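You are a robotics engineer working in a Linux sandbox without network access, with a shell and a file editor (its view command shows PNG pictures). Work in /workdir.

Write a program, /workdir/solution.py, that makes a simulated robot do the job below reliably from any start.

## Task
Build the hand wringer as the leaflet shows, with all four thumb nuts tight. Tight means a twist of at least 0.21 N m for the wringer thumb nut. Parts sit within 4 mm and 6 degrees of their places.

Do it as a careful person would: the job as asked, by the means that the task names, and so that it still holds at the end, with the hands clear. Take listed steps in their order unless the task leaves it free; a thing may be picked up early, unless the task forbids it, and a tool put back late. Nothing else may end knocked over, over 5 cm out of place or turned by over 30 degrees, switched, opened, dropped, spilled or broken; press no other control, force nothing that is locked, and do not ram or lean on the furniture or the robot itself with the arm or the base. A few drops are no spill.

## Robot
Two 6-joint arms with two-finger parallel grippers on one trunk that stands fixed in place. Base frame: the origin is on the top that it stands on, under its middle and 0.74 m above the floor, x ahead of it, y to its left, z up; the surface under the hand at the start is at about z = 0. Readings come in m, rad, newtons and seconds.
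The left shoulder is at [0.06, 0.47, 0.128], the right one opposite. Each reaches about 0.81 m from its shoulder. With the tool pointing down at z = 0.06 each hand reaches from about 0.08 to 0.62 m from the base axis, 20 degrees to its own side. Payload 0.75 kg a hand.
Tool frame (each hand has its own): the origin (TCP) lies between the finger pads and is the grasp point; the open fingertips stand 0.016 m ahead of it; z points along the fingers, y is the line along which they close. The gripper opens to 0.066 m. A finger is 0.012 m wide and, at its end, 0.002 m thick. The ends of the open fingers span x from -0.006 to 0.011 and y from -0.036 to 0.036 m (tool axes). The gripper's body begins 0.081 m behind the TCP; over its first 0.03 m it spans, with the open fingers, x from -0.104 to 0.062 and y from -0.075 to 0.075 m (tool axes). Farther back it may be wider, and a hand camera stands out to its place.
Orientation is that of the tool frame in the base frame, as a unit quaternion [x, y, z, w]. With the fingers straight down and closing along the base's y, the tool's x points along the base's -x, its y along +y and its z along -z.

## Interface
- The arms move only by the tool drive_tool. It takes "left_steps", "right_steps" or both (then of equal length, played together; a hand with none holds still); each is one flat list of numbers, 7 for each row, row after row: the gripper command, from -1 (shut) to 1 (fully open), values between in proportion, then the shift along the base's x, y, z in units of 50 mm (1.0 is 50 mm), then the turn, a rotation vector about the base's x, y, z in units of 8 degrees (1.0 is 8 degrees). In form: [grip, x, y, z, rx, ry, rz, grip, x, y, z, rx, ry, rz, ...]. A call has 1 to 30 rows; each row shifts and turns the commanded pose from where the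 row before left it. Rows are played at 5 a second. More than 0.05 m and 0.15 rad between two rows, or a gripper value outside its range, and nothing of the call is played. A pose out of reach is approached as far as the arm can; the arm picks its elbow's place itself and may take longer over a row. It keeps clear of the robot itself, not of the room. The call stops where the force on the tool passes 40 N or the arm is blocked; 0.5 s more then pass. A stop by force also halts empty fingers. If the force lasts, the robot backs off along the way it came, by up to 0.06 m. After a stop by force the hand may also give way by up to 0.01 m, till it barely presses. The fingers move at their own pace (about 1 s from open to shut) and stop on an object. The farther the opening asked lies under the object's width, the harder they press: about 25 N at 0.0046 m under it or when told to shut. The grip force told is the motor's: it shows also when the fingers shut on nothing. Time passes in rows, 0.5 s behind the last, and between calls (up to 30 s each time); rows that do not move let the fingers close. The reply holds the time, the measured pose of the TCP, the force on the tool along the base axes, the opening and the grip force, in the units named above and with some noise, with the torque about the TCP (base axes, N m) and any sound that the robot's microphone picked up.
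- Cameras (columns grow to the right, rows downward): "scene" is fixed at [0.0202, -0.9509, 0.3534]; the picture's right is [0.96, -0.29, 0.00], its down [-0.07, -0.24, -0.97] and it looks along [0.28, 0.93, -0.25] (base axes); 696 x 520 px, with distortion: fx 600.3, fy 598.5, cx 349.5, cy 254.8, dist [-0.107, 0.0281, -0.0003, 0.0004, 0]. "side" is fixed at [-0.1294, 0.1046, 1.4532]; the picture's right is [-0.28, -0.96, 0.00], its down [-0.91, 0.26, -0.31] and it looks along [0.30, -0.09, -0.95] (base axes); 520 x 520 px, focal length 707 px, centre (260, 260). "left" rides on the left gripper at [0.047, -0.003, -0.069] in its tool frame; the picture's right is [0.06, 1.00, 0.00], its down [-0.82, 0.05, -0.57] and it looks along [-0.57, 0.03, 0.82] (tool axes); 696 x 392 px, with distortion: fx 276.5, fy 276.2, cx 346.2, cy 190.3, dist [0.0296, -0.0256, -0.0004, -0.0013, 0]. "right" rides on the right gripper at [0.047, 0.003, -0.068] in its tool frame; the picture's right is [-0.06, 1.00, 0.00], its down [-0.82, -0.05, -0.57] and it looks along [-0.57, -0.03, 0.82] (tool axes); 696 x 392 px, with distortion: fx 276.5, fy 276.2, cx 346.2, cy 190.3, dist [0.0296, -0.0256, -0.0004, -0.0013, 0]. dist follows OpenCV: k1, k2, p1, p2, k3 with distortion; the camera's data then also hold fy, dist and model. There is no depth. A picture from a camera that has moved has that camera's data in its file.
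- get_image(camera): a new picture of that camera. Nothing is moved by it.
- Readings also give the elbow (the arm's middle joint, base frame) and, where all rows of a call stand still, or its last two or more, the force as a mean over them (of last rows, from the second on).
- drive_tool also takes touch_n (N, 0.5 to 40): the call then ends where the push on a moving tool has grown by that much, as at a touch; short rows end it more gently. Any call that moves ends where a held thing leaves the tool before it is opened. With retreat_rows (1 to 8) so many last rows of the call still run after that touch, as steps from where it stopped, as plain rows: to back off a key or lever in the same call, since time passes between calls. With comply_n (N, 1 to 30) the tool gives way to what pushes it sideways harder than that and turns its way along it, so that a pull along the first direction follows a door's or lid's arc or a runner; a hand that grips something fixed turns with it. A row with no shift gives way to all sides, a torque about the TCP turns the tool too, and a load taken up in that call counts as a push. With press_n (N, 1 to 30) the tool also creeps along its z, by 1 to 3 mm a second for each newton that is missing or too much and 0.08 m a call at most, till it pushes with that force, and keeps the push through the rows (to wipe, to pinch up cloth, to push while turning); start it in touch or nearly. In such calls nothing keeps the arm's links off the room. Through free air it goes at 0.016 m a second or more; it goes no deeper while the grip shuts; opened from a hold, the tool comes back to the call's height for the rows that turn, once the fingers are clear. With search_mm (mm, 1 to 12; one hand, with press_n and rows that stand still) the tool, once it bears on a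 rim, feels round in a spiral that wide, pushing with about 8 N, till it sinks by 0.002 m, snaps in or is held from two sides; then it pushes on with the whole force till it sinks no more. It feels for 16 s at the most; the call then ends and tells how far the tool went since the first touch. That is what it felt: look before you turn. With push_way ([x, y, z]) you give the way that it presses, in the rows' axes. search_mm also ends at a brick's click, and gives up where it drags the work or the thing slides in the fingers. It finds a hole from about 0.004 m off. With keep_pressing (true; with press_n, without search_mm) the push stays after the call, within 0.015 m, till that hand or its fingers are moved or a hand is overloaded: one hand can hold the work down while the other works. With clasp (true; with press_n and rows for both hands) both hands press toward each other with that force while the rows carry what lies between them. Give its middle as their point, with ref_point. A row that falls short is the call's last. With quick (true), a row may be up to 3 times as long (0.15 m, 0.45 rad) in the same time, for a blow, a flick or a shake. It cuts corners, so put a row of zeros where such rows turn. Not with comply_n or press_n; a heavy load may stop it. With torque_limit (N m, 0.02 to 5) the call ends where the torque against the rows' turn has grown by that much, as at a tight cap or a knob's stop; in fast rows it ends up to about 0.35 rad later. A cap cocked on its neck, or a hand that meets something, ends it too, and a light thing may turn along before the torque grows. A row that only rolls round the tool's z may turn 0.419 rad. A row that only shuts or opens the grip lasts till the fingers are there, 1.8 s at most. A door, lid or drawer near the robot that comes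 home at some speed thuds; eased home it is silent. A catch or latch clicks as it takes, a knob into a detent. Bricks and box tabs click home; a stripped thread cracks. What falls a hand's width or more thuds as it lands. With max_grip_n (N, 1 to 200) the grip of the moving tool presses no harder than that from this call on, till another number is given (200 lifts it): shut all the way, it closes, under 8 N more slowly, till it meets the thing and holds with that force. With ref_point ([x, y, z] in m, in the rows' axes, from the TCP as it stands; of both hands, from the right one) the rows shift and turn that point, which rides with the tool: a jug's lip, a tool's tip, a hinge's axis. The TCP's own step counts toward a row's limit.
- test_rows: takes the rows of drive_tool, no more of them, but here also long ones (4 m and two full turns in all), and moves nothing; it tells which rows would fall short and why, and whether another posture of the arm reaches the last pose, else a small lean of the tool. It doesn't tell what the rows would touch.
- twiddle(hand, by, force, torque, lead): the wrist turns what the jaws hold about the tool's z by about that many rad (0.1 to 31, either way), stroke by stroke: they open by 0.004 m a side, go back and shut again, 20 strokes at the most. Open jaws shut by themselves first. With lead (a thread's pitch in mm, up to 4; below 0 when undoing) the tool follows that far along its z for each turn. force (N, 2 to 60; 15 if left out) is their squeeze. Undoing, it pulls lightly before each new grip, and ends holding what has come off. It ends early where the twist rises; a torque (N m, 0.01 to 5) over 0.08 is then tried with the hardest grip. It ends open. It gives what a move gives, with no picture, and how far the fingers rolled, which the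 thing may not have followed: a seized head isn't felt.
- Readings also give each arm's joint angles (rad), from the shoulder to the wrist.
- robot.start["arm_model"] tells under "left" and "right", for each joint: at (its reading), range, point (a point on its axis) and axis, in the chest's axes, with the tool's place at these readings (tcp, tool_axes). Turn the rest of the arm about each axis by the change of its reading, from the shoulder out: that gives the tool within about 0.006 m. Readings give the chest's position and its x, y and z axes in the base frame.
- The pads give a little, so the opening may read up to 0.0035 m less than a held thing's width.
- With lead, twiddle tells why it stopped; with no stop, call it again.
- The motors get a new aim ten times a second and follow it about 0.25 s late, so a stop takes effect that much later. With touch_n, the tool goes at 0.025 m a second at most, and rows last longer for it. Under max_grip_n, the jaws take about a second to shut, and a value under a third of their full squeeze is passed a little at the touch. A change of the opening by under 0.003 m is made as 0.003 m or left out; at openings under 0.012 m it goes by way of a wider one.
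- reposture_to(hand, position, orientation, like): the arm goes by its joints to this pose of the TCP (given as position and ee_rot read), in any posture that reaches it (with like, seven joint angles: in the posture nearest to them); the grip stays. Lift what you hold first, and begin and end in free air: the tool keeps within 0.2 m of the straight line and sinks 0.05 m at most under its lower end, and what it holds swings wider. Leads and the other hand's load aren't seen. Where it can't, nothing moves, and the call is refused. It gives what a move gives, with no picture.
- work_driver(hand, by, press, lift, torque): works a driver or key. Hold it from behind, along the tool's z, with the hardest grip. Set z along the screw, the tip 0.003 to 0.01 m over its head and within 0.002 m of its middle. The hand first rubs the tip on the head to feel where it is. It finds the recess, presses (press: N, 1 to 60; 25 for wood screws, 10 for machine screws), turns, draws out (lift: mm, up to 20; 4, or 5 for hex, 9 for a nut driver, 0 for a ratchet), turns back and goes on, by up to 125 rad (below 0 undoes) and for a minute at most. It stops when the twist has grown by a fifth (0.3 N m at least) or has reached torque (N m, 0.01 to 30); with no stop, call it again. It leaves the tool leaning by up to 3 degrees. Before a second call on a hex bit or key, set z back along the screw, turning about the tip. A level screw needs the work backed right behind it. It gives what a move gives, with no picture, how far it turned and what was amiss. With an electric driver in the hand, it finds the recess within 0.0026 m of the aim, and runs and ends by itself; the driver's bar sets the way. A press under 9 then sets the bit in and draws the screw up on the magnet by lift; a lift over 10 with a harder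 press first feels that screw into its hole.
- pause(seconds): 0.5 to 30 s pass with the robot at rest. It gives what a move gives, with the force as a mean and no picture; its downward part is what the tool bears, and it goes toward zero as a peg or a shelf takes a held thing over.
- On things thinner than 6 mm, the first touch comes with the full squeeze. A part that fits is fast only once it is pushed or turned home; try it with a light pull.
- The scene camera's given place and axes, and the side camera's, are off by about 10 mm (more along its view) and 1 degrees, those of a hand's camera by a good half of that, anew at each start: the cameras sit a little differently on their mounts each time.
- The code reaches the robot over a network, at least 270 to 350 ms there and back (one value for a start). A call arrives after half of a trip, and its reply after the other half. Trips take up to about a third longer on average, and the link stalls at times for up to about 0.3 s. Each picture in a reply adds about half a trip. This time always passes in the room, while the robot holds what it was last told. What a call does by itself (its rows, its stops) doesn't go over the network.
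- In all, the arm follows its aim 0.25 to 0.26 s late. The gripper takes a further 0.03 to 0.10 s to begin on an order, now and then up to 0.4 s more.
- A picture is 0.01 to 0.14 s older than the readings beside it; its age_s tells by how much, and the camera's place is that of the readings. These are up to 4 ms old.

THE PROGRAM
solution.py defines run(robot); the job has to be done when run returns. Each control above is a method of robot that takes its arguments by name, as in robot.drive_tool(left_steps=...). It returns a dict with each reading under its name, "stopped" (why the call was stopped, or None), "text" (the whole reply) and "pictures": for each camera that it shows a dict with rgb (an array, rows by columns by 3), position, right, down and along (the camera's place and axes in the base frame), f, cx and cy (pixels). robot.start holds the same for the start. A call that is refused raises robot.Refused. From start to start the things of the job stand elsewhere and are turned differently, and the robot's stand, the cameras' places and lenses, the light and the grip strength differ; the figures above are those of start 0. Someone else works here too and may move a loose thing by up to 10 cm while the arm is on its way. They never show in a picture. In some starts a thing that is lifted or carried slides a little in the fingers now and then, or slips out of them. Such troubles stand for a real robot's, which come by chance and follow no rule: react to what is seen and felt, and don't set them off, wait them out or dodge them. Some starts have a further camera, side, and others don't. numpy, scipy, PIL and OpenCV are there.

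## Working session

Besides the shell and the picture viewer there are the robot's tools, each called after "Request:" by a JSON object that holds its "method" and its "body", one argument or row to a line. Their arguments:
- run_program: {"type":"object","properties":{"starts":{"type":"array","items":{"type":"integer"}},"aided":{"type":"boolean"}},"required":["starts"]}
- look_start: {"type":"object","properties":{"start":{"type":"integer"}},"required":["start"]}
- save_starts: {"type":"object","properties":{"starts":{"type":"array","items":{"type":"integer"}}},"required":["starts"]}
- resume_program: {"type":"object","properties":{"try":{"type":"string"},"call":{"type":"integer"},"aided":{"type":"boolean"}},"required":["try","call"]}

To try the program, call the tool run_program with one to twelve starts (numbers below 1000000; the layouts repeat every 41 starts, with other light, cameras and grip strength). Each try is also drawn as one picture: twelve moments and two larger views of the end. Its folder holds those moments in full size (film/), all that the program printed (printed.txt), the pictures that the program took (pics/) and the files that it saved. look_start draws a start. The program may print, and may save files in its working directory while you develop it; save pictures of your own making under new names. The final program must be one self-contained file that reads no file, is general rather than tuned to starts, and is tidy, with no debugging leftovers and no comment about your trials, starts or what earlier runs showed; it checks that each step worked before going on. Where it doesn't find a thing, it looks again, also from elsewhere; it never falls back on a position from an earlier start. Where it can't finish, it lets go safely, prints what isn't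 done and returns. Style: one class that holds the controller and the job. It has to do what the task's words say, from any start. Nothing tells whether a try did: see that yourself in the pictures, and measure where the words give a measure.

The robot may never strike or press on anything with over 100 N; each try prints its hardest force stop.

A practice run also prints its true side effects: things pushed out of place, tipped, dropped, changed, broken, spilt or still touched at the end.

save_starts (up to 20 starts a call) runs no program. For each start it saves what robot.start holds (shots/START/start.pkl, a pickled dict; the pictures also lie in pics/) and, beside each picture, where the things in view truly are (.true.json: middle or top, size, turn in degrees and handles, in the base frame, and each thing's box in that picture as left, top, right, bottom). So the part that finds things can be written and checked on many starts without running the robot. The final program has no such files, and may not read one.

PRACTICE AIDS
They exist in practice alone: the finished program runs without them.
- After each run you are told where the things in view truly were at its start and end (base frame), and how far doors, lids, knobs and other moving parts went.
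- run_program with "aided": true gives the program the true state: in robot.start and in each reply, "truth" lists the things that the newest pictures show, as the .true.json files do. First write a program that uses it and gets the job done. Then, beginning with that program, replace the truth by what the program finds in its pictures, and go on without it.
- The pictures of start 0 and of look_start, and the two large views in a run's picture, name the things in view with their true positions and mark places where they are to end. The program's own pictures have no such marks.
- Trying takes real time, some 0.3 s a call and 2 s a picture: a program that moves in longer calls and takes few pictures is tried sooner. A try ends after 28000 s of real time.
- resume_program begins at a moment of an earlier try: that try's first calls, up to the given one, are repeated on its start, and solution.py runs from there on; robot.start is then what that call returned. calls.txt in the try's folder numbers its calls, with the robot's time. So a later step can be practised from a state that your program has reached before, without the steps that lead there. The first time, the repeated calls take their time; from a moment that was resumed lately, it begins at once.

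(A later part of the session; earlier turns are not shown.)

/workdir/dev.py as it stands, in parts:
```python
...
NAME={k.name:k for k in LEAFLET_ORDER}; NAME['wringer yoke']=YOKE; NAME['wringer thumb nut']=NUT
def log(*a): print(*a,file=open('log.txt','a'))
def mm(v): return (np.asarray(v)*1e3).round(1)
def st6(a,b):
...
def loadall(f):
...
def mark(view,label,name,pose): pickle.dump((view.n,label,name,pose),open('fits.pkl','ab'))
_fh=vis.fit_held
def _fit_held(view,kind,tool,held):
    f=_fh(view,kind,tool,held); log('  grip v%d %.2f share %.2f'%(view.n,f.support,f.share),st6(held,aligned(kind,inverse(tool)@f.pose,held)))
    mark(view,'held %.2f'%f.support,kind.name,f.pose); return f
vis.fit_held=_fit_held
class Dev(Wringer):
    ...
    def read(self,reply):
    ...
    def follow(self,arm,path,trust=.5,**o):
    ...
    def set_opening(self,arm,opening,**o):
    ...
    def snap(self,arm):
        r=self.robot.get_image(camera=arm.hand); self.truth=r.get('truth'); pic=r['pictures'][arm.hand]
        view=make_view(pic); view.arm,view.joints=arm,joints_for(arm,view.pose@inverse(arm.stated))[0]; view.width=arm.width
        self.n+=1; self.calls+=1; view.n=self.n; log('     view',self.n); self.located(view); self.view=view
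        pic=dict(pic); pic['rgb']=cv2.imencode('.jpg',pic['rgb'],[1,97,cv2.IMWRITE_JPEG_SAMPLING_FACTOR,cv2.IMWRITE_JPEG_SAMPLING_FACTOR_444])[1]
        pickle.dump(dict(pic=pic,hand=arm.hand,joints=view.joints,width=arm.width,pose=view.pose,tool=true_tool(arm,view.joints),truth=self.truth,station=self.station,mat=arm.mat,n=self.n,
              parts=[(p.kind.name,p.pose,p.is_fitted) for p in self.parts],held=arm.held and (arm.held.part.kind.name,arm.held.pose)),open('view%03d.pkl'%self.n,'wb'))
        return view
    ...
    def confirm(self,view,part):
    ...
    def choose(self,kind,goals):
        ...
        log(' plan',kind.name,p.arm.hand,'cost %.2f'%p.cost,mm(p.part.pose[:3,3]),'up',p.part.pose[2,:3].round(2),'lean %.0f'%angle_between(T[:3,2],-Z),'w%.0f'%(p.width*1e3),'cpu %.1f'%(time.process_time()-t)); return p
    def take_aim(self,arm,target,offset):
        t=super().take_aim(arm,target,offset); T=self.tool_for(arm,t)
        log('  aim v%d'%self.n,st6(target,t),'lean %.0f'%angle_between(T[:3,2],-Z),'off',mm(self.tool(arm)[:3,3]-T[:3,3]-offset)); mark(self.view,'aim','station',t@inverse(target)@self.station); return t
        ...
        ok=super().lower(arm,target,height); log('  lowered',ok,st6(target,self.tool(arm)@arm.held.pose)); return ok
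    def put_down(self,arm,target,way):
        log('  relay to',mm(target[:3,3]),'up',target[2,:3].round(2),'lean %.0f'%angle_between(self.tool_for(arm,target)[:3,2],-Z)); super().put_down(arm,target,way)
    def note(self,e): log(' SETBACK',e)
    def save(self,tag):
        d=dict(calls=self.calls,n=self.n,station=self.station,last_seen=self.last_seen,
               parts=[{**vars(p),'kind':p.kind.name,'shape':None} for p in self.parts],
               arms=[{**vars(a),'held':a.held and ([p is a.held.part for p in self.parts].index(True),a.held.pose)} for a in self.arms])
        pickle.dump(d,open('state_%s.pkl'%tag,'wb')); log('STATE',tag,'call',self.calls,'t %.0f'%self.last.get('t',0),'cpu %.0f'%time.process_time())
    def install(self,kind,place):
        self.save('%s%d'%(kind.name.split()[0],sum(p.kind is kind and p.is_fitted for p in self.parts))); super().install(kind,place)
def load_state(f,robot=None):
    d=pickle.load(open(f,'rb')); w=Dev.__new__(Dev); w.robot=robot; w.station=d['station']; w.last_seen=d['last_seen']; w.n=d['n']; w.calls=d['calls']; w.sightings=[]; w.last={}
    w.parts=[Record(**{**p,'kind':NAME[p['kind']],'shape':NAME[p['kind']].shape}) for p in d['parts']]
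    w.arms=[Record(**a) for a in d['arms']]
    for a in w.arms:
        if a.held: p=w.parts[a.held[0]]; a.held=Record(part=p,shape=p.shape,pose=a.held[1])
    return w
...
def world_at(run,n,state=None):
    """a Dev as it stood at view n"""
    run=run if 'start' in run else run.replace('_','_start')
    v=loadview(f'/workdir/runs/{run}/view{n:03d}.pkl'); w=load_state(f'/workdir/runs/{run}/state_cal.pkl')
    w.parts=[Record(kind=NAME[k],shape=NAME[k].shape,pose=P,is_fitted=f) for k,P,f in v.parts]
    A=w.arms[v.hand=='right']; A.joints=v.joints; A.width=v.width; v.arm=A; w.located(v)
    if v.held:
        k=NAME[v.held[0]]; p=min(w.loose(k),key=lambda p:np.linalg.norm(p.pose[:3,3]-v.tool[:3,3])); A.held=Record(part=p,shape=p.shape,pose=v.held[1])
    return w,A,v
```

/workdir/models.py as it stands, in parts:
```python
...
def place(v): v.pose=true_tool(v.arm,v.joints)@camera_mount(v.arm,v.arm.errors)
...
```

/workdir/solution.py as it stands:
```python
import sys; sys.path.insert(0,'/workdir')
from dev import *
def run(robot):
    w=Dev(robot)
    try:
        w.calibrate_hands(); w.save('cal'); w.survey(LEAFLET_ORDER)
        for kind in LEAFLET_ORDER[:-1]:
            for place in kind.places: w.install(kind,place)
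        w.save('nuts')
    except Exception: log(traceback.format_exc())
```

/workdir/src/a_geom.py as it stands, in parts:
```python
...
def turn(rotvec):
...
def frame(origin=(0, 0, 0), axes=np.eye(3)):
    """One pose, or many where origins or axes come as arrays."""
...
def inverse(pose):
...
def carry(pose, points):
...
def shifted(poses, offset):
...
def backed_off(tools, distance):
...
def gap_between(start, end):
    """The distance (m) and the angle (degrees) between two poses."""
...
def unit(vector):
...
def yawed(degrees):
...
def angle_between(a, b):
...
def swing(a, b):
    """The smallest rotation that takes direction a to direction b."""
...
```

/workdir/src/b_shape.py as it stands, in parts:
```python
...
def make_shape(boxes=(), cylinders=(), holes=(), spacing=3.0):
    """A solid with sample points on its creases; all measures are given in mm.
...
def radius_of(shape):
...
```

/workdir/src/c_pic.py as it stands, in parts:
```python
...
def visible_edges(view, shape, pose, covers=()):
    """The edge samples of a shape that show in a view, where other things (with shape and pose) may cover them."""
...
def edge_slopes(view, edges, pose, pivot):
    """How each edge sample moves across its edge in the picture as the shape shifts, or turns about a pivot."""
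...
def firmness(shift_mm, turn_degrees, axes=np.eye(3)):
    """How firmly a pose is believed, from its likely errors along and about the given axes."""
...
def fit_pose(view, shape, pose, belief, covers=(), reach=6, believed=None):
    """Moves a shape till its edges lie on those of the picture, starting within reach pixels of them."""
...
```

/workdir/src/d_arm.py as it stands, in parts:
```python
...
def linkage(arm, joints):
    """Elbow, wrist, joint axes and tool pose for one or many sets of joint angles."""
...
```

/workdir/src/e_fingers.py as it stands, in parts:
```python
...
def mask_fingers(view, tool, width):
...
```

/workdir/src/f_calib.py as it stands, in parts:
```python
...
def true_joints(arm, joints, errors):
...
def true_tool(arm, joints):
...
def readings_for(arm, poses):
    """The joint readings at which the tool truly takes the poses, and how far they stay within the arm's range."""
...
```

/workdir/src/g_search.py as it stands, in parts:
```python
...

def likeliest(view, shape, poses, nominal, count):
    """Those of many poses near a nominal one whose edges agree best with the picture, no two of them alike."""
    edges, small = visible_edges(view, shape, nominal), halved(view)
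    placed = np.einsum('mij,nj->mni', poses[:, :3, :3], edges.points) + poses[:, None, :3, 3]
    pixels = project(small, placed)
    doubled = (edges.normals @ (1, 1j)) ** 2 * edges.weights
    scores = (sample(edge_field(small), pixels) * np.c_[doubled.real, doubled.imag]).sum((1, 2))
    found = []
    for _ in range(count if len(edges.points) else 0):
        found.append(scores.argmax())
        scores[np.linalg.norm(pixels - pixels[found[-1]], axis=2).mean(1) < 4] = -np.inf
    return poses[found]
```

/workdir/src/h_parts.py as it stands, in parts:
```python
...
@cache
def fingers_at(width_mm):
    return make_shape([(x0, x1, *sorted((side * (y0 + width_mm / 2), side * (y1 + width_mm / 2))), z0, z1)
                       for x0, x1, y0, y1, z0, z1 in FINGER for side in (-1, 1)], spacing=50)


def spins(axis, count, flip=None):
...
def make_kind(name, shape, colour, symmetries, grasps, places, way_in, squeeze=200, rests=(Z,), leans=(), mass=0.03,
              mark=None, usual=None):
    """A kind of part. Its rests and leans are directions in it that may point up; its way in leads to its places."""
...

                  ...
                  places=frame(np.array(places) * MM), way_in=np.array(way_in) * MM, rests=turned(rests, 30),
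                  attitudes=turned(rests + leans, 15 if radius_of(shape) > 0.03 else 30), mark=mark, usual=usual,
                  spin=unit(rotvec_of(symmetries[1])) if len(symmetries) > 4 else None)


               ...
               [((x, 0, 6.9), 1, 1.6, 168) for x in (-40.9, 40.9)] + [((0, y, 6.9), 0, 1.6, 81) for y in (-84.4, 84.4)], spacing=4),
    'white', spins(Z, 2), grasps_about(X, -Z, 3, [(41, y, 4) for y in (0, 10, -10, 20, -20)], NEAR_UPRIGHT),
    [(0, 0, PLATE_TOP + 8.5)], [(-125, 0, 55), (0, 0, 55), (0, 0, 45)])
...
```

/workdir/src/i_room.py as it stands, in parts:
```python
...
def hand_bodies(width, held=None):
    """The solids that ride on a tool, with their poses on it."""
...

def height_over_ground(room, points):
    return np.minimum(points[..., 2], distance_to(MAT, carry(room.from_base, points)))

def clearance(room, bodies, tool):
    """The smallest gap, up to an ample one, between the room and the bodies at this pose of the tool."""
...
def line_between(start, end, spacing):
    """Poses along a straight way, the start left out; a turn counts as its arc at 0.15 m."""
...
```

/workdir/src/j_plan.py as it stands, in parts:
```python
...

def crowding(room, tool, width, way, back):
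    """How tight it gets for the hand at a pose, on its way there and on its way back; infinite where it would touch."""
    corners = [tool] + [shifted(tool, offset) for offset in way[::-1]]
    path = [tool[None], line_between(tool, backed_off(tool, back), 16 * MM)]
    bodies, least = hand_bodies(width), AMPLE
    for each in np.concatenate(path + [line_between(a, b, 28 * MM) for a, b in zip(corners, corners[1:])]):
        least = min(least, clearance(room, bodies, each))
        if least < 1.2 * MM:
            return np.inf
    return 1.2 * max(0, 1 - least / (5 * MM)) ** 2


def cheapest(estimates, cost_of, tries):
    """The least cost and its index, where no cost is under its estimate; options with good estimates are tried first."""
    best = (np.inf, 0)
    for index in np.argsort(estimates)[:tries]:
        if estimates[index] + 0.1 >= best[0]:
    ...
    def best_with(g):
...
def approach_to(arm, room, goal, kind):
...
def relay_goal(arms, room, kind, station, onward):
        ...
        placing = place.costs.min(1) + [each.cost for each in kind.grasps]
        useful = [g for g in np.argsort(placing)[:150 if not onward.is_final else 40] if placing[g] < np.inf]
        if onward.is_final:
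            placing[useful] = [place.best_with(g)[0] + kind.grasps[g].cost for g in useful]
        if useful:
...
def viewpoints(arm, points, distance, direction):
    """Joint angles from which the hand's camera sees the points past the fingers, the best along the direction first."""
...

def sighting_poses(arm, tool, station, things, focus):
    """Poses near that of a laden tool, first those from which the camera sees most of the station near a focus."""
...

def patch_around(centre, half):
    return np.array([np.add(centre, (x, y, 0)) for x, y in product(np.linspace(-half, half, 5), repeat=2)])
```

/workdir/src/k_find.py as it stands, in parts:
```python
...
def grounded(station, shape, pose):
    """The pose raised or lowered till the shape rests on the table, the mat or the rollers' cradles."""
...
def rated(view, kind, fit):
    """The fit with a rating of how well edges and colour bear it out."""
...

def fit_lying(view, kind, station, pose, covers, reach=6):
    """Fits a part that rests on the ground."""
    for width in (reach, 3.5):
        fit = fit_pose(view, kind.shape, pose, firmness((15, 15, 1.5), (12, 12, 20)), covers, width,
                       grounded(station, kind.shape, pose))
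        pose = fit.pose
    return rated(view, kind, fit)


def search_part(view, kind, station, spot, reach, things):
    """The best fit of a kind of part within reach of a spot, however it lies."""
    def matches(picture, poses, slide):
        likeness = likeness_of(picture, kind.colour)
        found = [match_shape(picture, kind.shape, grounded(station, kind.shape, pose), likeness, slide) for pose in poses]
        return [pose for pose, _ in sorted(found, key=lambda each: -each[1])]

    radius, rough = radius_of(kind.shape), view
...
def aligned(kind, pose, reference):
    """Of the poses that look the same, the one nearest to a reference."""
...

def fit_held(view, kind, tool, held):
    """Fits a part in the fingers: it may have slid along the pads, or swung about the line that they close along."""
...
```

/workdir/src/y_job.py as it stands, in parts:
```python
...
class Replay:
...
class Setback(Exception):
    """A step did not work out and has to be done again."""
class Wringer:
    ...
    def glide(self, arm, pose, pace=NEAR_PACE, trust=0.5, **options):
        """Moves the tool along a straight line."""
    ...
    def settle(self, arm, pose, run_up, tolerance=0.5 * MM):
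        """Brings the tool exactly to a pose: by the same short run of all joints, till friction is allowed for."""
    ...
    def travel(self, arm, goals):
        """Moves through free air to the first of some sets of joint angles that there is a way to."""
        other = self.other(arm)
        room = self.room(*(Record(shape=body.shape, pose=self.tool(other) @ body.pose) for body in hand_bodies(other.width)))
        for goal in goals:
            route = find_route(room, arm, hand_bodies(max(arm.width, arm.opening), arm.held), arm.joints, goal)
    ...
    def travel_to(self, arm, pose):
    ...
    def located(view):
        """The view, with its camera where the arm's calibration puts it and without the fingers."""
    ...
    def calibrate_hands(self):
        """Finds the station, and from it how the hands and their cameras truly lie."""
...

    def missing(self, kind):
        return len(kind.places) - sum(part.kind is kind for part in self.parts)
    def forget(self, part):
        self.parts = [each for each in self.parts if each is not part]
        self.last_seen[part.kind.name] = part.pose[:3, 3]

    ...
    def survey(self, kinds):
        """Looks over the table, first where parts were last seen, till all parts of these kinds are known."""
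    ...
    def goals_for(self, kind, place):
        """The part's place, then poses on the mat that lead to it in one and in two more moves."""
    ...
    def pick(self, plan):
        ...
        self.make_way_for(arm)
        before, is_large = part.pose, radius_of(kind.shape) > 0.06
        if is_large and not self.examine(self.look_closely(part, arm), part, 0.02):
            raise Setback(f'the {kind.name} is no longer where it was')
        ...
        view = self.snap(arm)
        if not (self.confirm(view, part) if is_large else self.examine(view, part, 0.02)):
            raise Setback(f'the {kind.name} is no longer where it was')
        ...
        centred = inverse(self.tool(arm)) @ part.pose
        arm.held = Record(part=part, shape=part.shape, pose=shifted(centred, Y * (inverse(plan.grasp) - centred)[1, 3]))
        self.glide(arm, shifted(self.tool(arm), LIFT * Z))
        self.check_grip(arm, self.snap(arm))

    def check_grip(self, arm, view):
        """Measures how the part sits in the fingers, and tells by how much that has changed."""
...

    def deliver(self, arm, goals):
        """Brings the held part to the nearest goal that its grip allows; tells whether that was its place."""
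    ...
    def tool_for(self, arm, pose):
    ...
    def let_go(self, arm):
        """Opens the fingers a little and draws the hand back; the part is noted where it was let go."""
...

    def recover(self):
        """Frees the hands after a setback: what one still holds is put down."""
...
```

View /tmp/o.png

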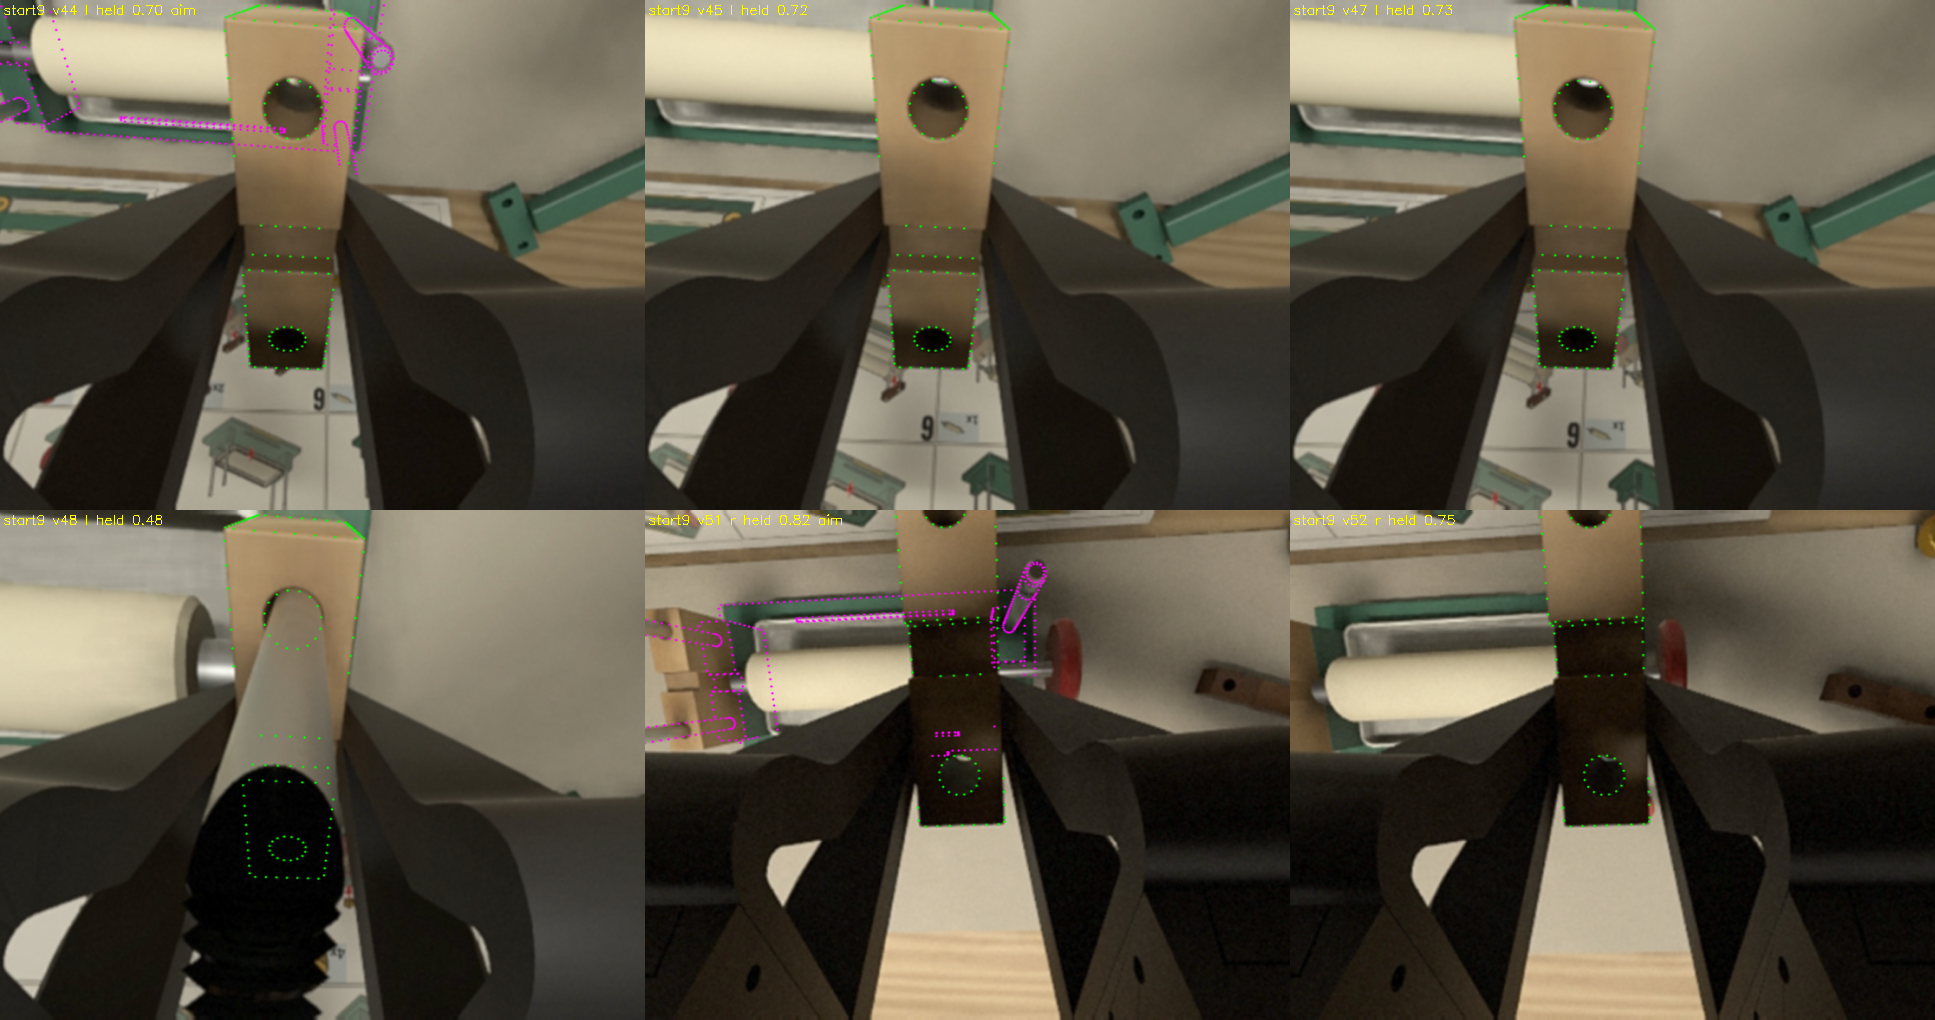

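```bash
cd /workdir; cat > ed.py <<'E'
def sub(f,a,b,n=1):
    f=f if '/' in f or f.endswith('dev.py') else [g for g in __import__('glob').glob('/workdir/src/%s_*.py'%f)][0]
    s=open(f).read(); assert a in s,(f,a[:80]); open(f,'w').write(s.replace(a,b,n))
def swap(f,start,end,new):
    """replaces from `start` up to (not including) `end`"""
    f=f if '/' in f or f.endswith('dev.py') else [g for g in __import__('glob').glob('/workdir/src/%s_*.py'%f)][0]
    s=open(f).read(); i=s.index(start); j=s.index(end,i+len(start)) if end else len(s); open(f,'w').write(s[:i]+new+s[j:])
E
python - <<'E'
from ed import *
swap('j',"def crowding(","def cheapest(",'''def crowding(room, tool, width, way, back):
    """How tight it gets for the hand at a pose, on its way there and on its way back; infinite where it would touch."""
    corners = [tool] + [shifted(tool, offset) for offset in way[::-1]]
    path = [tool[None], line_between(tool, backed_off(tool, back), 16 * MM)]
    path, cost = np.concatenate(path + [line_between(a, b, 28 * MM) for a, b in zip(corners, corners[1:])]), 0
    for body, weight, enough in zip(hand_bodies(width), (1.2, 3.0), (5 * MM, AMPLE)):
        least = enough
        for each in path:
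            least = min(least, clearance(room, [body], each))
            if least < 1.2 * MM:
                return np.inf
        cost += weight * (1 - least / enough) ** 2
    return cost


''')
sub('j','''        useful = [g for g in np.argsort(placing)[:150 if not onward.is_final else 40] if placing[g] < np.inf]
        if onward.is_final:
''','''        useful = [g for g in np.argsort(placing)[:150] if placing[g] < np.inf]
        if onward.is_final:
            useful = list(islice((g for g in useful if place.best_with(g)[0] < np.inf), 40))
''')
swap('j',"def sighting_poses(","def patch_around",'''def blur_of(view, shape, pose, covers, focus, belief):
    """How unsure (m) a fit in this view leaves the level position of a shape at a focus."""
    edges = visible_edges(view, shape, pose, covers)
    slopes = edge_slopes(view, edges, pose, focus)
    return np.sqrt(np.trace(np.linalg.inv(slopes.T * edges.weights * 0.1 @ slopes + belief)[:2, :2]))


def sighting_poses(arm, tool, station, things, focus):
    """Poses near that of a laden tool, first those from which the camera sees most of the station near a focus."""
    view, scored = Record(**{**vars(arm.window), 'pose': arm.mount}), []
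    mask_fingers(view, frame(), arm.width)
    for x, y, z in product((-0.015, 0, 0.015, 0.03), (-0.05, -0.025, 0, 0.025, 0.05), (0, 0.02)):
        offset = x * unit(tool[:3, 0] * (1, 1, 0)) + y * unit(tool[:3, 1] * (1, 1, 0)) + z * Z
        view.pose = shifted(tool, offset) @ arm.mount
        covers = [*placed_on(shifted(tool, offset), [arm.held]), *things]
        scored.append((blur_of(view, STATION, station, covers, focus, firmness(2, 0.6)) + 0.004 * np.linalg.norm(offset),
                       tuple(offset)))
    return [shifted(tool, np.array(offset)) for _, offset in sorted(scored)]


def watching_joints(arm, room, station, part, covers):
    """Joint angles from which a hand's camera sees a part against the station, first those that tell the most."""
    view, focus, scored = Record(**vars(arm.window)), part.pose[:3, 3], []
    points = np.r_[carry(part.pose, part.shape.corners), carry(station, STATION.corners[::4])]
    for azimuth, fall in product((10, 30, 50, 70), (0.5, 0.9)):
        free = (joints for joints in viewpoints(arm, points, 0.28, yawed(-arm.side * azimuth) @ X - fall * Z)[:12]
                if clearance(room, hand_bodies(FULL_OPENING + 0.03), true_tool(arm, joints)) >= AMPLE)
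        for joints in islice(free, 2):
            view.pose = true_tool(arm, joints) @ arm.mount
            blur = np.hypot(blur_of(view, STATION, station, [part, *covers], focus, firmness(2, 0.6)),
                            blur_of(view, part.shape, part.pose, [Record(shape=STATION, pose=station), *covers], focus, firmness(3, 2)))
            scored.append((blur, tuple(joints)))
    return [np.array(joints) for _, joints in sorted(scored)]


''')
sub('i','''def height_over_ground''','''def placed_on(tool, bodies):
    return [Record(shape=body.shape, pose=tool @ body.pose) for body in bodies]


def arm_bodies(arm, joints):
    """The forearm, the hand and what it holds, where they are at these joint angles."""
    links = linkage(arm, true_joints(arm, joints, arm.errors))
    forearm = Record(shape=FOREARM, pose=frame(links.wrist, swing(Z, links.wrist - links.elbow)))
    return [forearm] + placed_on(links.tool, hand_bodies(arm.width, arm.held))


def height_over_ground''')
sub('h',"\n\n\n@cache\ndef fingers_at","\nFOREARM = make_shape([], [((0, 0, -140), 2, 40, 340)], spacing=50)\n\n\n@cache\ndef fingers_at")
sub('h',"for y in (0, 10, -10, 20, -20)]","for y in (0, 10, -10, 20, -20, 30, -30)]")
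sub('h',"mark=mark, usual=usual,\n","mark=mark, usual=usual,\n                  is_large=radius_of(shape) > 0.06, has_bores=places[0][1] != 0 or name == 'yoke',\n")
swap('k',"def fit_held(",None,'''def fit_held(view, kind, tool, held, covers, margin):
    """Fits a part in the fingers: it may have slid or swung on the pads, which has to fit better by a margin."""
    radius, pads = radius_of(kind.shape), carry(tool, PAD)
    swings = np.linspace(-0.45, 0.45, 2 * int(max(0.45 * radius / (2 * MM), 4)) + 1)
    slides = np.array([(x, 0, z) for x, z in product(np.arange(-5, 6) * 2 * MM, repeat=2)]) @ tool[:3, :3].T
    swung = np.array([frame(pads, turn(tool[:3, 1] * angle)) @ shifted(tool @ held, -pads) for angle in swings])
    starts = likeliest(view, kind.shape, shifted(swung[:, None], slides).reshape(-1, 4, 4), tool @ held, covers, 4)
    belief = firmness((2.5, 1, 2.5), np.array([2, 6, 2]) * min(1, 0.04 / radius), tool[:3, :3])
    fits = [fit_pose(view, kind.shape, start, belief, covers, 8) for start in (tool @ held, *starts)]
    return max(fits, key=lambda fit: fit.support + margin * (fit is fits[0]))
''')
sub('g',"def likeliest(view, shape, poses, nominal, count):","def likeliest(view, shape, poses, nominal, covers, count):")
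sub('g',"visible_edges(view, shape, nominal), halved","visible_edges(view, shape, nominal, covers), halved")
sub('y','''        other = self.other(arm)
        room = self.room(*(Record(shape=body.shape, pose=self.tool(other) @ body.pose) for body in hand_bodies(other.width)))
''','''        room = self.room(*arm_bodies(self.other(arm), self.other(arm).joints))
''')
sub('y',"before, is_large = part.pose, radius_of(kind.shape) > 0.06\n        if is_large and","before = part.pose\n        if kind.is_large and")
sub('y',"self.confirm(view, part) if is_large else","self.confirm(view, part) if kind.is_large else")
sub('y',"    def missing(self, kind):","    def fitted(self):\n        return [part for part in self.parts if part.is_fitted]\n\n    def missing(self, kind):")
swap('y',"    def check_grip(","    def deliver(",'''    def check_grip(self, arm, view, covers=()):
        """Measures how the part sits in the fingers."""
        held, tool = arm.held, self.tool(arm)
        fit = fit_held(view, held.part.kind, tool, held.pose, covers, 0.15 if held.part.kind.is_large and view.arm is arm else 0.04)
        if fit.support < LEAST_SUPPORT or arm.width < 1 * MM:
            raise Setback(f'the {held.part.kind.name} is not in the fingers as it should be')
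        held.pose = aligned(held.part.kind, inverse(tool) @ fit.pose, held.pose)

''')
swap('y',"    def take_aim(","    def install(",'''    def take_aim(self, arm, hover):
        """Holds the part near a pose, where the camera sees past it; the station's pose as it is seen from there."""
        tool, room, bodies = self.tool_for(arm, hover), self.room(), hand_bodies(arm.width, arm.held)
        poses = [pose for pose in sighting_poses(arm, tool, self.station, self.fitted(), hover[:3, 3] - 0.02 * Z)
                 if readings_for(arm, pose)[1] > 0 and clearance(room, bodies, pose) > 8 * MM]
        self.travel(arm, [readings_for(arm, pose)[0] for pose in poses[:3] + [tool]])
        view = self.snap(arm)
        self.check_grip(arm, view)
        return fit_pose(view, STATION, self.station, firmness(2, 0.25), self.fitted() + placed_on(self.tool(arm), [arm.held]), 5).pose

    def post_watcher(self, arm, place, way):
        """Brings the other hand to where its camera sees the held part go into its place."""
        stages = [arm_bodies(arm, readings_for(arm, self.tool_for(arm, shifted(place, offset)))[0]) for offset in (0, *way)]
        *hand, part = stages[-1]
        other, room = self.other(arm), self.room(*(body for stage in stages for body in stage))
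        self.travel(other, watching_joints(other, room, self.station, part, self.fitted() + hand)[:4])
        self.set_opening(other, FULL_OPENING)

    def watch(self, arm, station):
        """Measures the grip on a part; a large one through the other hand's camera, against the station."""
        if not arm.held.part.kind.is_large:
            return self.check_grip(arm, self.snap(arm), [Record(shape=STATION, pose=station)])
        view, (*hand, part) = self.snap(self.other(arm)), arm_bodies(arm, arm.joints)
        seen = fit_pose(view, STATION, self.station, firmness(3, 0.4), [part, *hand, *self.fitted()], 5).pose
        view.pose = station @ inverse(seen) @ view.pose
        return self.check_grip(arm, view, [Record(shape=STATION, pose=station), *hand, *self.fitted()])

    def bring(self, arm, pose, pace=NEAR_PACE, trust=0.5):
        self.glide(arm, self.tool_for(arm, pose), pace, trust)

    def seat(self, arm, place, way):
        """Lowers the held part into its place, and starts afresh where it catches."""
        kind = arm.held.part.kind
        for attempt in range(5):
            station = self.take_aim(arm, shifted(place, way[0]))
            target = station @ inverse(self.station) @ place
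            self.travel_to(arm, self.tool_for(arm, shifted(target, way[0])))
            if kind.is_large:
                if attempt == 0:
                    self.post_watcher(arm, place, way)
                self.watch(arm, station)
                for offset in way[:-1]:
                    self.bring(arm, shifted(target, offset))
            for _ in range(4 if kind.is_large else 1):
                self.settle(arm, self.tool_for(arm, shifted(target, way[-1])), 12 * MM * Z)
                self.watch(arm, station)
                if abs(self.misses(arm, shifted(target, way[-1]))[:, :2]).max() < 0.9 * MM:
                    break
            if self.lower(arm, station, target, way[-1][2]):
                break
            for offset in way[::-1]:
                self.bring(arm, shifted(target, offset), 6 * MM)
        else:
            raise Setback(f'the {kind.name} does not go into its place')
        part = self.let_go(arm)
        part.pose, part.is_fitted = place, True

    def misses(self, arm, pose):
        """How far the corners of the held part lie from where a pose would have them."""
        held, now = arm.held, self.tool(arm) @ arm.held.pose
        return carry(now, held.shape.corners) - carry(aligned(held.part.kind, pose, now), held.shape.corners)

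    def feel_about(self, arm, pose):
        """Rubs the held part round in a small spiral, so that its bores find the rods."""
        angles = np.arange(1, 25) * np.pi / 4
        spiral = np.c_[np.cos(angles), np.sin(angles), 0 * angles] * np.linspace(1, 3.5, 24)[:, None] * MM
        self.follow(arm, readings_for(arm, shifted(self.tool_for(arm, pose), np.r_[spiral, [0 * Z]]))[0], trust=0)

    def lower(self, arm, station, target, height):
        """Lowers the held part in short stages; tells whether it went all the way."""
        levels = [height - 9 * MM, *np.linspace(height - 9 * MM, -1.5 * MM, int(height / 0.016) + 2)[1:]]
        for index, level in enumerate(levels):
            pose = shifted(target, level * Z)
            self.bring(arm, pose, TOUCH_PACE if index == 0 else 5 * MM, trust=0)
            if index == 0 and arm.held.part.kind.has_bores and self.misses(arm, pose)[:, 2].mean() > 3 * MM:
                self.feel_about(arm, pose)
            if index in (0, len(levels) - 1):
                self.watch(arm, station)
            if self.misses(arm, shifted(target, max(level, 0) * Z))[:, 2].max() > (3.5 if index in (0, len(levels) - 1) else 7) * MM:
                return False
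        return True

''')
swap('/workdir/dev.py',"def _fit_held(","vis.fit_held=",'''def _fit_held(view,kind,tool,held,covers,margin):
    f=_fh(view,kind,tool,held,covers,margin); log('  grip v%d%s %.2f share %.2f'%(view.n,view.arm.hand[0],f.support,f.share),st6(held,aligned(kind,inverse(tool)@f.pose,held)),tru(view,kind,f.pose))
    mark(view,'held %.2f'%f.support,kind.name,inverse(view.pose@inverse(view.pose0))@f.pose); return f
def tru(view,kind,P):
    T=[t for t in view.truth or [] if NAME.get(t['name']) is kind]
    if not T: return ''
    c=carry(P,(kind.shape.low+kind.shape.high)/2); t=min(T,key=lambda t:np.linalg.norm(np.array(t['centre'])-c)); return 'T%s t%d'%(mm(np.array(t['centre'])-c),t['tilt'])
''')
sub('/workdir/dev.py',"self.located(view); self.view=view","self.located(view); self.view=view; view.pose0=view.pose; view.truth=self.truth")
swap('/workdir/dev.py',"    def take_aim(","    def put_down(",'''    def take_aim(self,arm,hover):
        s=super().take_aim(arm,hover); T=self.tool_for(arm,hover)
        log('  aim v%d'%self.n,st6(hover,s@inverse(self.station)@hover),'lean %.0f'%angle_between(T[:3,2],-Z),'off',mm(self.tool(arm)[:3,3]-T[:3,3])); mark(self.view,'aim','station',s); return s
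    def lower(self,arm,station,target,height):
        log('  entry',st6(shifted(target,height*Z),self.tool(arm)@arm.held.pose))
        ok=super().lower(arm,station,target,height); log('  lowered',ok,st6(target,self.tool(arm)@arm.held.pose)); return ok
    def feel_about(self,arm,pose):
        b=st6(pose,self.tool(arm)@arm.held.pose); super().feel_about(arm,pose); log('  FEEL',b,'->',st6(pose,self.tool(arm)@arm.held.pose))
''')
E
cat > t12.py <<'E'
from dev import *
import sys
for f,k in (('012_start9/state_drip0',PAN),('012_start8/state_drip0',PAN),('012_start9/state_drive0',DRIVE_ROLLER),('012_start9/state_short0',YOKE)):
    w=load_state(f'runs/{f}.pkl'); goals=Replay(w.goals_for(k,k.places[0])); p=Wringer.choose(w,k,goals); A=p.arm; A.held=Record(part=p.part,shape=p.part.shape,pose=inverse(p.grasp)); A.width=p.width-.002
    print(k.name,A.hand,p.cost,mm(p.grasp[:3,3]),p.grasp[:3,2])
    def travel(arm,goals):
        for j in goals: T=true_tool(arm,j); print('   ',mm((T@arm.mount)[:3,3]),T[:3,2],j)
    w.travel=travel; w.set_opening=lambda *a:0
    def seat(arm,place,way):
        t=time.process_time(); w.post_watcher(arm,place,way); print(time.process_time()-t)
    w.seat=seat; w.deliver(A,goals)
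E
python t12.py; python p1.py runs/012_start9/state_short0.pkl runs/012_start8/state_drip0.pkl
```

```text
drip pan left 2.5740939038238437 [-41.    8.2  13.3] [-0.    -0.131 -0.991]
    [ 354.1 -168.4  267.1] [-0.     0.5   -0.866] [ 0.707  0.218  1.403  0.419  1.18  -0.405]
    [ 338.2 -166.2  263. ] [ 0.07   0.495 -0.866] [ 0.752  0.16   1.493  0.359  1.082 -0.371]
    [ 316.4 -145.5  274.5] [ 0.394  0.308 -0.866] [ 1.009  0.113  1.532 -0.203  0.994 -0.469]
    [ 218.8 -127.6  192.4] [ 0.815  0.234 -0.53 ] [ 1.417  0.14   1.935 -1.211  0.954  0.573]
1.1319911310000004
drip pan right 2.583442831842106 [41.   8.2 13.3] [ 0.    -0.131 -0.991]
    [371.5 202.7 262. ] [-0.035 -0.499 -0.866] [-0.598  0.164  1.455 -0.455  1.293  0.516]
    [349.3 193.5 265.2] [ 0.321 -0.383 -0.866] [-0.827 -0.01   1.67  -0.015  0.977  0.74 ]
    [251.1 142.5 247.6] [ 0.262 -0.807 -0.53 ] [-0.802 -0.198  2.183 -1.104  0.445 -0.463]
    [267.2 101.9 293.1] [ 0.155 -0.476 -0.866] [-0.926  0.052  1.534 -0.174  1.082 -0.89 ]
1.177153113000001
drive roller left 0.7428259010660517 [  1.9 -15.6   7.2] [-0.25  -0.259 -0.933]
    [ 354.1 -171.9  267.1] [-0.     0.5   -0.866] [ 0.701  0.211  1.414  0.422  1.18  -0.413]
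    [229.9  -7.3 293. ] [ 0.668  0.522 -0.53 ] [ 1.312  0.095  1.783 -1.042  0.622 -2.698]
    [ 354.1 -210.3  207.3] [-0.     0.707 -0.707] [ 0.56   0.122  1.778  0.828  0.935 -0.865]
    [ 199.4 -102.9  194.7] [ 0.557  0.435 -0.707] [ 1.263  0.016  1.942 -0.744  0.617  1.256]
1.103638404999998
yoke left 0.7543555332833413 [ 0.  -5.5  8.9] [ 0.     0.259 -0.966]
    [ 291.3 -102.5  305.1] [ 0.481  0.138 -0.866] [ 1.158  0.26   1.253 -0.413  1.284 -0.34 ]
    [234.1 -35.8 298. ] [ 0.497 -0.052 -0.866] [ 1.292  0.539  0.825 -0.519  1.648  0.195]
    [234.1 -35.8 298. ] [ 0.497 -0.052 -0.866] [ 1.292  0.539  0.825 -0.519  1.648  0.195]
    [228.5 -49.7 286. ] [ 0.703 -0.074 -0.707] [ 1.391  0.451  1.117 -0.786  1.504 -0.13 ]
0.7670304130000005
runs/012_start9/state_short0.pkl short r4.3(1>0 3s) l1.3(8>8 3s) | short r1.4(22>23 2s) | rubber l0.7(11>8 2s) | rubber r2.3(43>45 2s) | rubber r0.8(21>23 4s) | rubber r0.7(9>8 2s) | yoke l0.8(14>15 0s) | thumb r3.2(2>0 13s) l0.5(0>0 3s) | thumb r3.2(6>8 11s) l0.5(8>8 3s) | thumb r1.5(12>15 2s) | thumb r0.6(5>8 2s)
runs/012_start8/state_drip0.pkl drip r2.6(8>8 8s) | drive l0.9(17>33 0s) | tall r5.7(8>8 3s) l2.3(15>15 5s) | tall r2.3(8>8 6s) | pressure l0.7(7>31 0s) | short r4.4(1>0 5s) l1.3(8>8 2s) | short r1.4(7>8 2s) | rubber l1.1(25>23 5s) | rubber r1.5(35>38 3s) | rubber r0.6(5>8 6s) | rubber r0.5(3>0 2s) | yoke l1.3(30>30 0s) | thumb r3.4(2>0 10s) l0.7(15>15 2s) | thumb r3.2(2>0 4s) l0.4(0>0 2s) | thumb r0.7(11>15 1s) | thumb r0.7(4>15 1s)
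```

```bash
cd /workdir; cat > t13.py <<'E'
from dev import *
w=load_state('runs/012_start8/state_drip0.pkl'); k=PAN; room=w.room(); g=next(w.goals_for(k,k.places[0])); A=w.arms[1]
ap=approach_to(A,room,g,k); R=[]
for j,G in enumerate(k.grasps):
    c,i=ap.best_with(j)
    if c<9:
        T=g.poses[i]@G.pose; R.append((round(c+G.cost,2),round(ap.costs[j,i],2),round(G.cost,2),mm((inverse(w.station)@T)[:3,3]),T[:3,2].round(2),T[:3,0].round(2),[mm(clearance(room,[b],T)) for b in hand_bodies(.01)]))
for r in sorted(R,key=lambda r:r[0])[:14]: print(r)
E
python t13.py
```

```text
(np.float64(2.2), np.float64(0.19), np.float64(0.25), array([-41. ,  -8.2,  36.4]), array([ 0.  ,  0.13, -0.99]), array([-0.  , -0.99, -0.13]), [np.float64(2.1), np.float64(4.9)])
(np.float64(2.79), np.float64(0.44), np.float64(0.75), array([-41. ,  29.3,  36.6]), array([ 0.  ,  0.38, -0.92]), array([-0.  , -0.92, -0.38]), [np.float64(1.5), np.float64(6.3)])
(np.float64(2.84), np.float64(0.12), np.float64(0.75), array([-41. , -27. ,  36.1]), array([ 0.,  0., -1.]), array([-0., -1.,  0.]), [np.float64(2.9), np.float64(3.5)])
```

```bash
cd /workdir; python - <<'E'
from ed import *
swap('k',"def fit_lying(","def search_part(",'''def fit_lying(view, kind, station, pose, covers, reach=6):
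    """Fits a part that rests on the ground; it counts as level unless a slight slant fits clearly better."""
    for width in (reach, 3.5):
        fit = fit_pose(view, kind.shape, pose, firmness((15, 15, 1.5), (12, 12, 20)), covers, width,
                       grounded(station, kind.shape, pose))
        pose = fit.pose
    ups = kind.rest_ups @ pose[:3, :3].T
    up = ups[ups[:, 2].argmax()]
    if angle_between(up, Z) < 10:
        pose = grounded(station, kind.shape, frame(pose[:3, 3], swing(up, Z) @ pose[:3, :3]))
        level = fit_pose(view, kind.shape, pose, firmness((15, 15, 1), (0.15, 0.15, 20)), covers, 5)
        fit = level if level.support > fit.support - 0.06 else fit
    return rated(view, kind, fit)


''')
sub('h',"is_large=radius_of(shape) > 0.06,","rest_ups=np.concatenate([symmetries[:, :3, :3] @ up for up in rests]),\n                  is_large=radius_of(shape) > 0.06,")
E
cat > t14.py <<'E'
from dev import *
for run,n in (('012_8',20),('012_20',20),('012_23',20),('012_9',21),('012_9',32),('012_9',54),('012_9',38)):
    w,A,v=world_at(run,n)
    for m,l,name,P in loadall('runs/%s/fits.pkl'%run.replace('_','_start')):
        if m==n:
            k=NAME[name]; f=fit_lying(v,k,w.station,P,[]); t=min([t for t in v.truth if NAME.get(t['name']) is k],key=lambda t:np.linalg.norm(t['centre']-P[:3,3]))
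            print(run,name,l,'%.2f'%f.rating,st6(P,f.pose),mm(f.pose[:3,3]),f.pose[2,:3],t['centre'],t['tilt'])
E
python t14.py
```

```text
012_8 drip pan exam 0.69 True 0.69 [-0.  -0.2 -2.8] [-1.3 -3.2  0.1] [230.7  -1.   18.8] [0. 0. 1.] [0.227, 0.001, 0.018] 0
012_20 drip pan exam 0.64 True 0.64 [-0.   0.   0.1] [-0.3  0.8 -0. ] [224.8  48.6  18.7] [0. 0. 1.] [0.225, 0.048, 0.018] 0
012_23 drip pan exam 0.70 True 0.68 [ 0.2 -0.2 -2.1] [ 3.2 -2.3  0.1] [211.   44.2  18.4] [-0.001 -0.001  1.   ] [0.21, 0.046, 0.018] 0
012_9 drip pan exam 0.69 True 0.66 [-0.4 -0.1  1.1] [-0.6  2.7 -0. ] [195.   95.1  19.8] [ 0.001 -0.     1.   ] [0.197, 0.099, 0.018] 0
012_9 drive roller exam 0.76 True 0.75 [ 0.2 -0.6 -0.5] [0.7 7.  0. ] [326.5 339.5  49.9] [ 0. -0.  1.] [0.327, 0.327, 0.05] 11
012_9 pressure roller exam 0.68 True 0.67 [ 0.3 -0.9 -0.7] [0.8 0.7 0.2] [246.6 339.5  50.1] [-0.  0.  1.] [0.247, 0.34, 0.05] 11
012_9 tall bearing block exam 0.93 True 0.92 [-0.1  0.1  0.1] [0.1 0.2 0. ] [ 435.  -151.1   29.1] [ 0. -0.  1.] [0.438, -0.15, 0.029] 0
```

```bash
cd /workdir; python - <<'E'
from ed import *
sub('y','''        arm.held = Record(part=part, shape=part.shape, pose=shifted(centred, Y * (inverse(plan.grasp) - centred)[1, 3]))
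''','''        arm.held = Record(part=part, shape=part.shape, pose=shifted(centred, Y * (inverse(plan.grasp) - centred)[1, 3]),
                          taken_at=self.tool(arm))
        if not -5 * MM < arm.width - plan.width < 3 * MM:
            raise Setback(f'the fingers did not close on the {kind.name} as they should')
''')
sub('y','''            if self.lower(arm, station, target, way[-1][2]):
                break
''','''            try:
                if self.lower(arm, station, target, way[-1][2]):
                    break
            except Setback:
                if not self.is_holding(arm):
                    raise
''')
swap('y',"    def recover(self):",None,'''    def is_holding(self, arm):
        self.set_opening(arm, 0)
        return arm.width > 1 * MM

    def recover(self):
        """Frees the hands after a setback: what one still holds is put back, and is looked for afresh."""
        for arm in self.arms:
            if arm.held:
                if self.is_holding(arm):
                    pose = shifted(arm.held.taken_at, 2 * MM * Z)
                    if gap_between(self.tool(arm), pose)[0] > LIFT:
                        self.travel_to(arm, shifted(pose, LIFT * Z))
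                    self.glide(arm, pose, 5 * MM, trust=0)
                self.forget(self.let_go(arm))
''')
sub('y',"self.last_seen[part.kind.name] = part.pose[:3, 3]","self.last_seen[part.kind.name] = grounded(self.station, part.shape, part.pose)[:3, 3]")
sub('/workdir/dev.py',"a.held.pose)} for a","a.held.pose,a.held.taken_at)} for a")
sub('/workdir/dev.py',"pose=a.held[1])","pose=a.held[1],taken_at=a.held[2])")
sub('/workdir/dev.py',"    def lower(self,arm,station,target,height):\n","    def lower(self,arm,station,target,height):\n        if arm.held.part.kind is NUT and getattr(self,'stop_at_nut',0):\n            pickle.dump((station,target,height),open('nut.pkl','wb')); self.save('entry'); raise RuntimeError('nut')\n")
E
cat > solution.py <<'E'
import sys; sys.path.insert(0,'/workdir')
from dev import *
def run(robot):
    w=Dev(robot); w.stop_at_nut=1
    try:
        w.calibrate_hands(); w.save('cal'); w.survey(LEAFLET_ORDER)
        for kind in LEAFLET_ORDER[:-1]:
            for place in kind.places: w.install(kind,place)
        w.install(NUT,NUT.places[3])
    except Exception: log(traceback.format_exc())
E
cat > lg.py <<'E'
# lg.py run [pattern]: terse log
import sys,re,glob
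for r in sys.argv[1:]:
  for d in sorted(glob.glob('/workdir/runs/'+(r.replace('_','_start') if '_' in r else r+'_*')),key=lambda d:int(d.split('start')[1])):
    L=open(d+'/log.txt').read().split('\n'); out=[]
    for l in L:
        if l.startswith('STATE'): w=l.split(); out.append('|'+w[1]+'@'+w[5])
        elif 'SETBACK' in l: out.append('['+l[9:].replace('the ','')[:90]+']')
        elif 'lowered False' in l: out.append('x')
        elif 'FEEL' in l: out.append('f')
        elif 'relay to' in l: out.append('r')
        elif '!!' in l: out.append('{'+l[5:110]+'}')
        elif re.match(r'\w*\.?\w*(Error|Setback|Refused)',l): out.append('<<'+l[:120]+'>>')
        elif l.startswith('NOTE'): out.append('('+l[5:]+')')
    print(d.split('/')[-1],' '.join(out))
E
```

```text
(no output)
```

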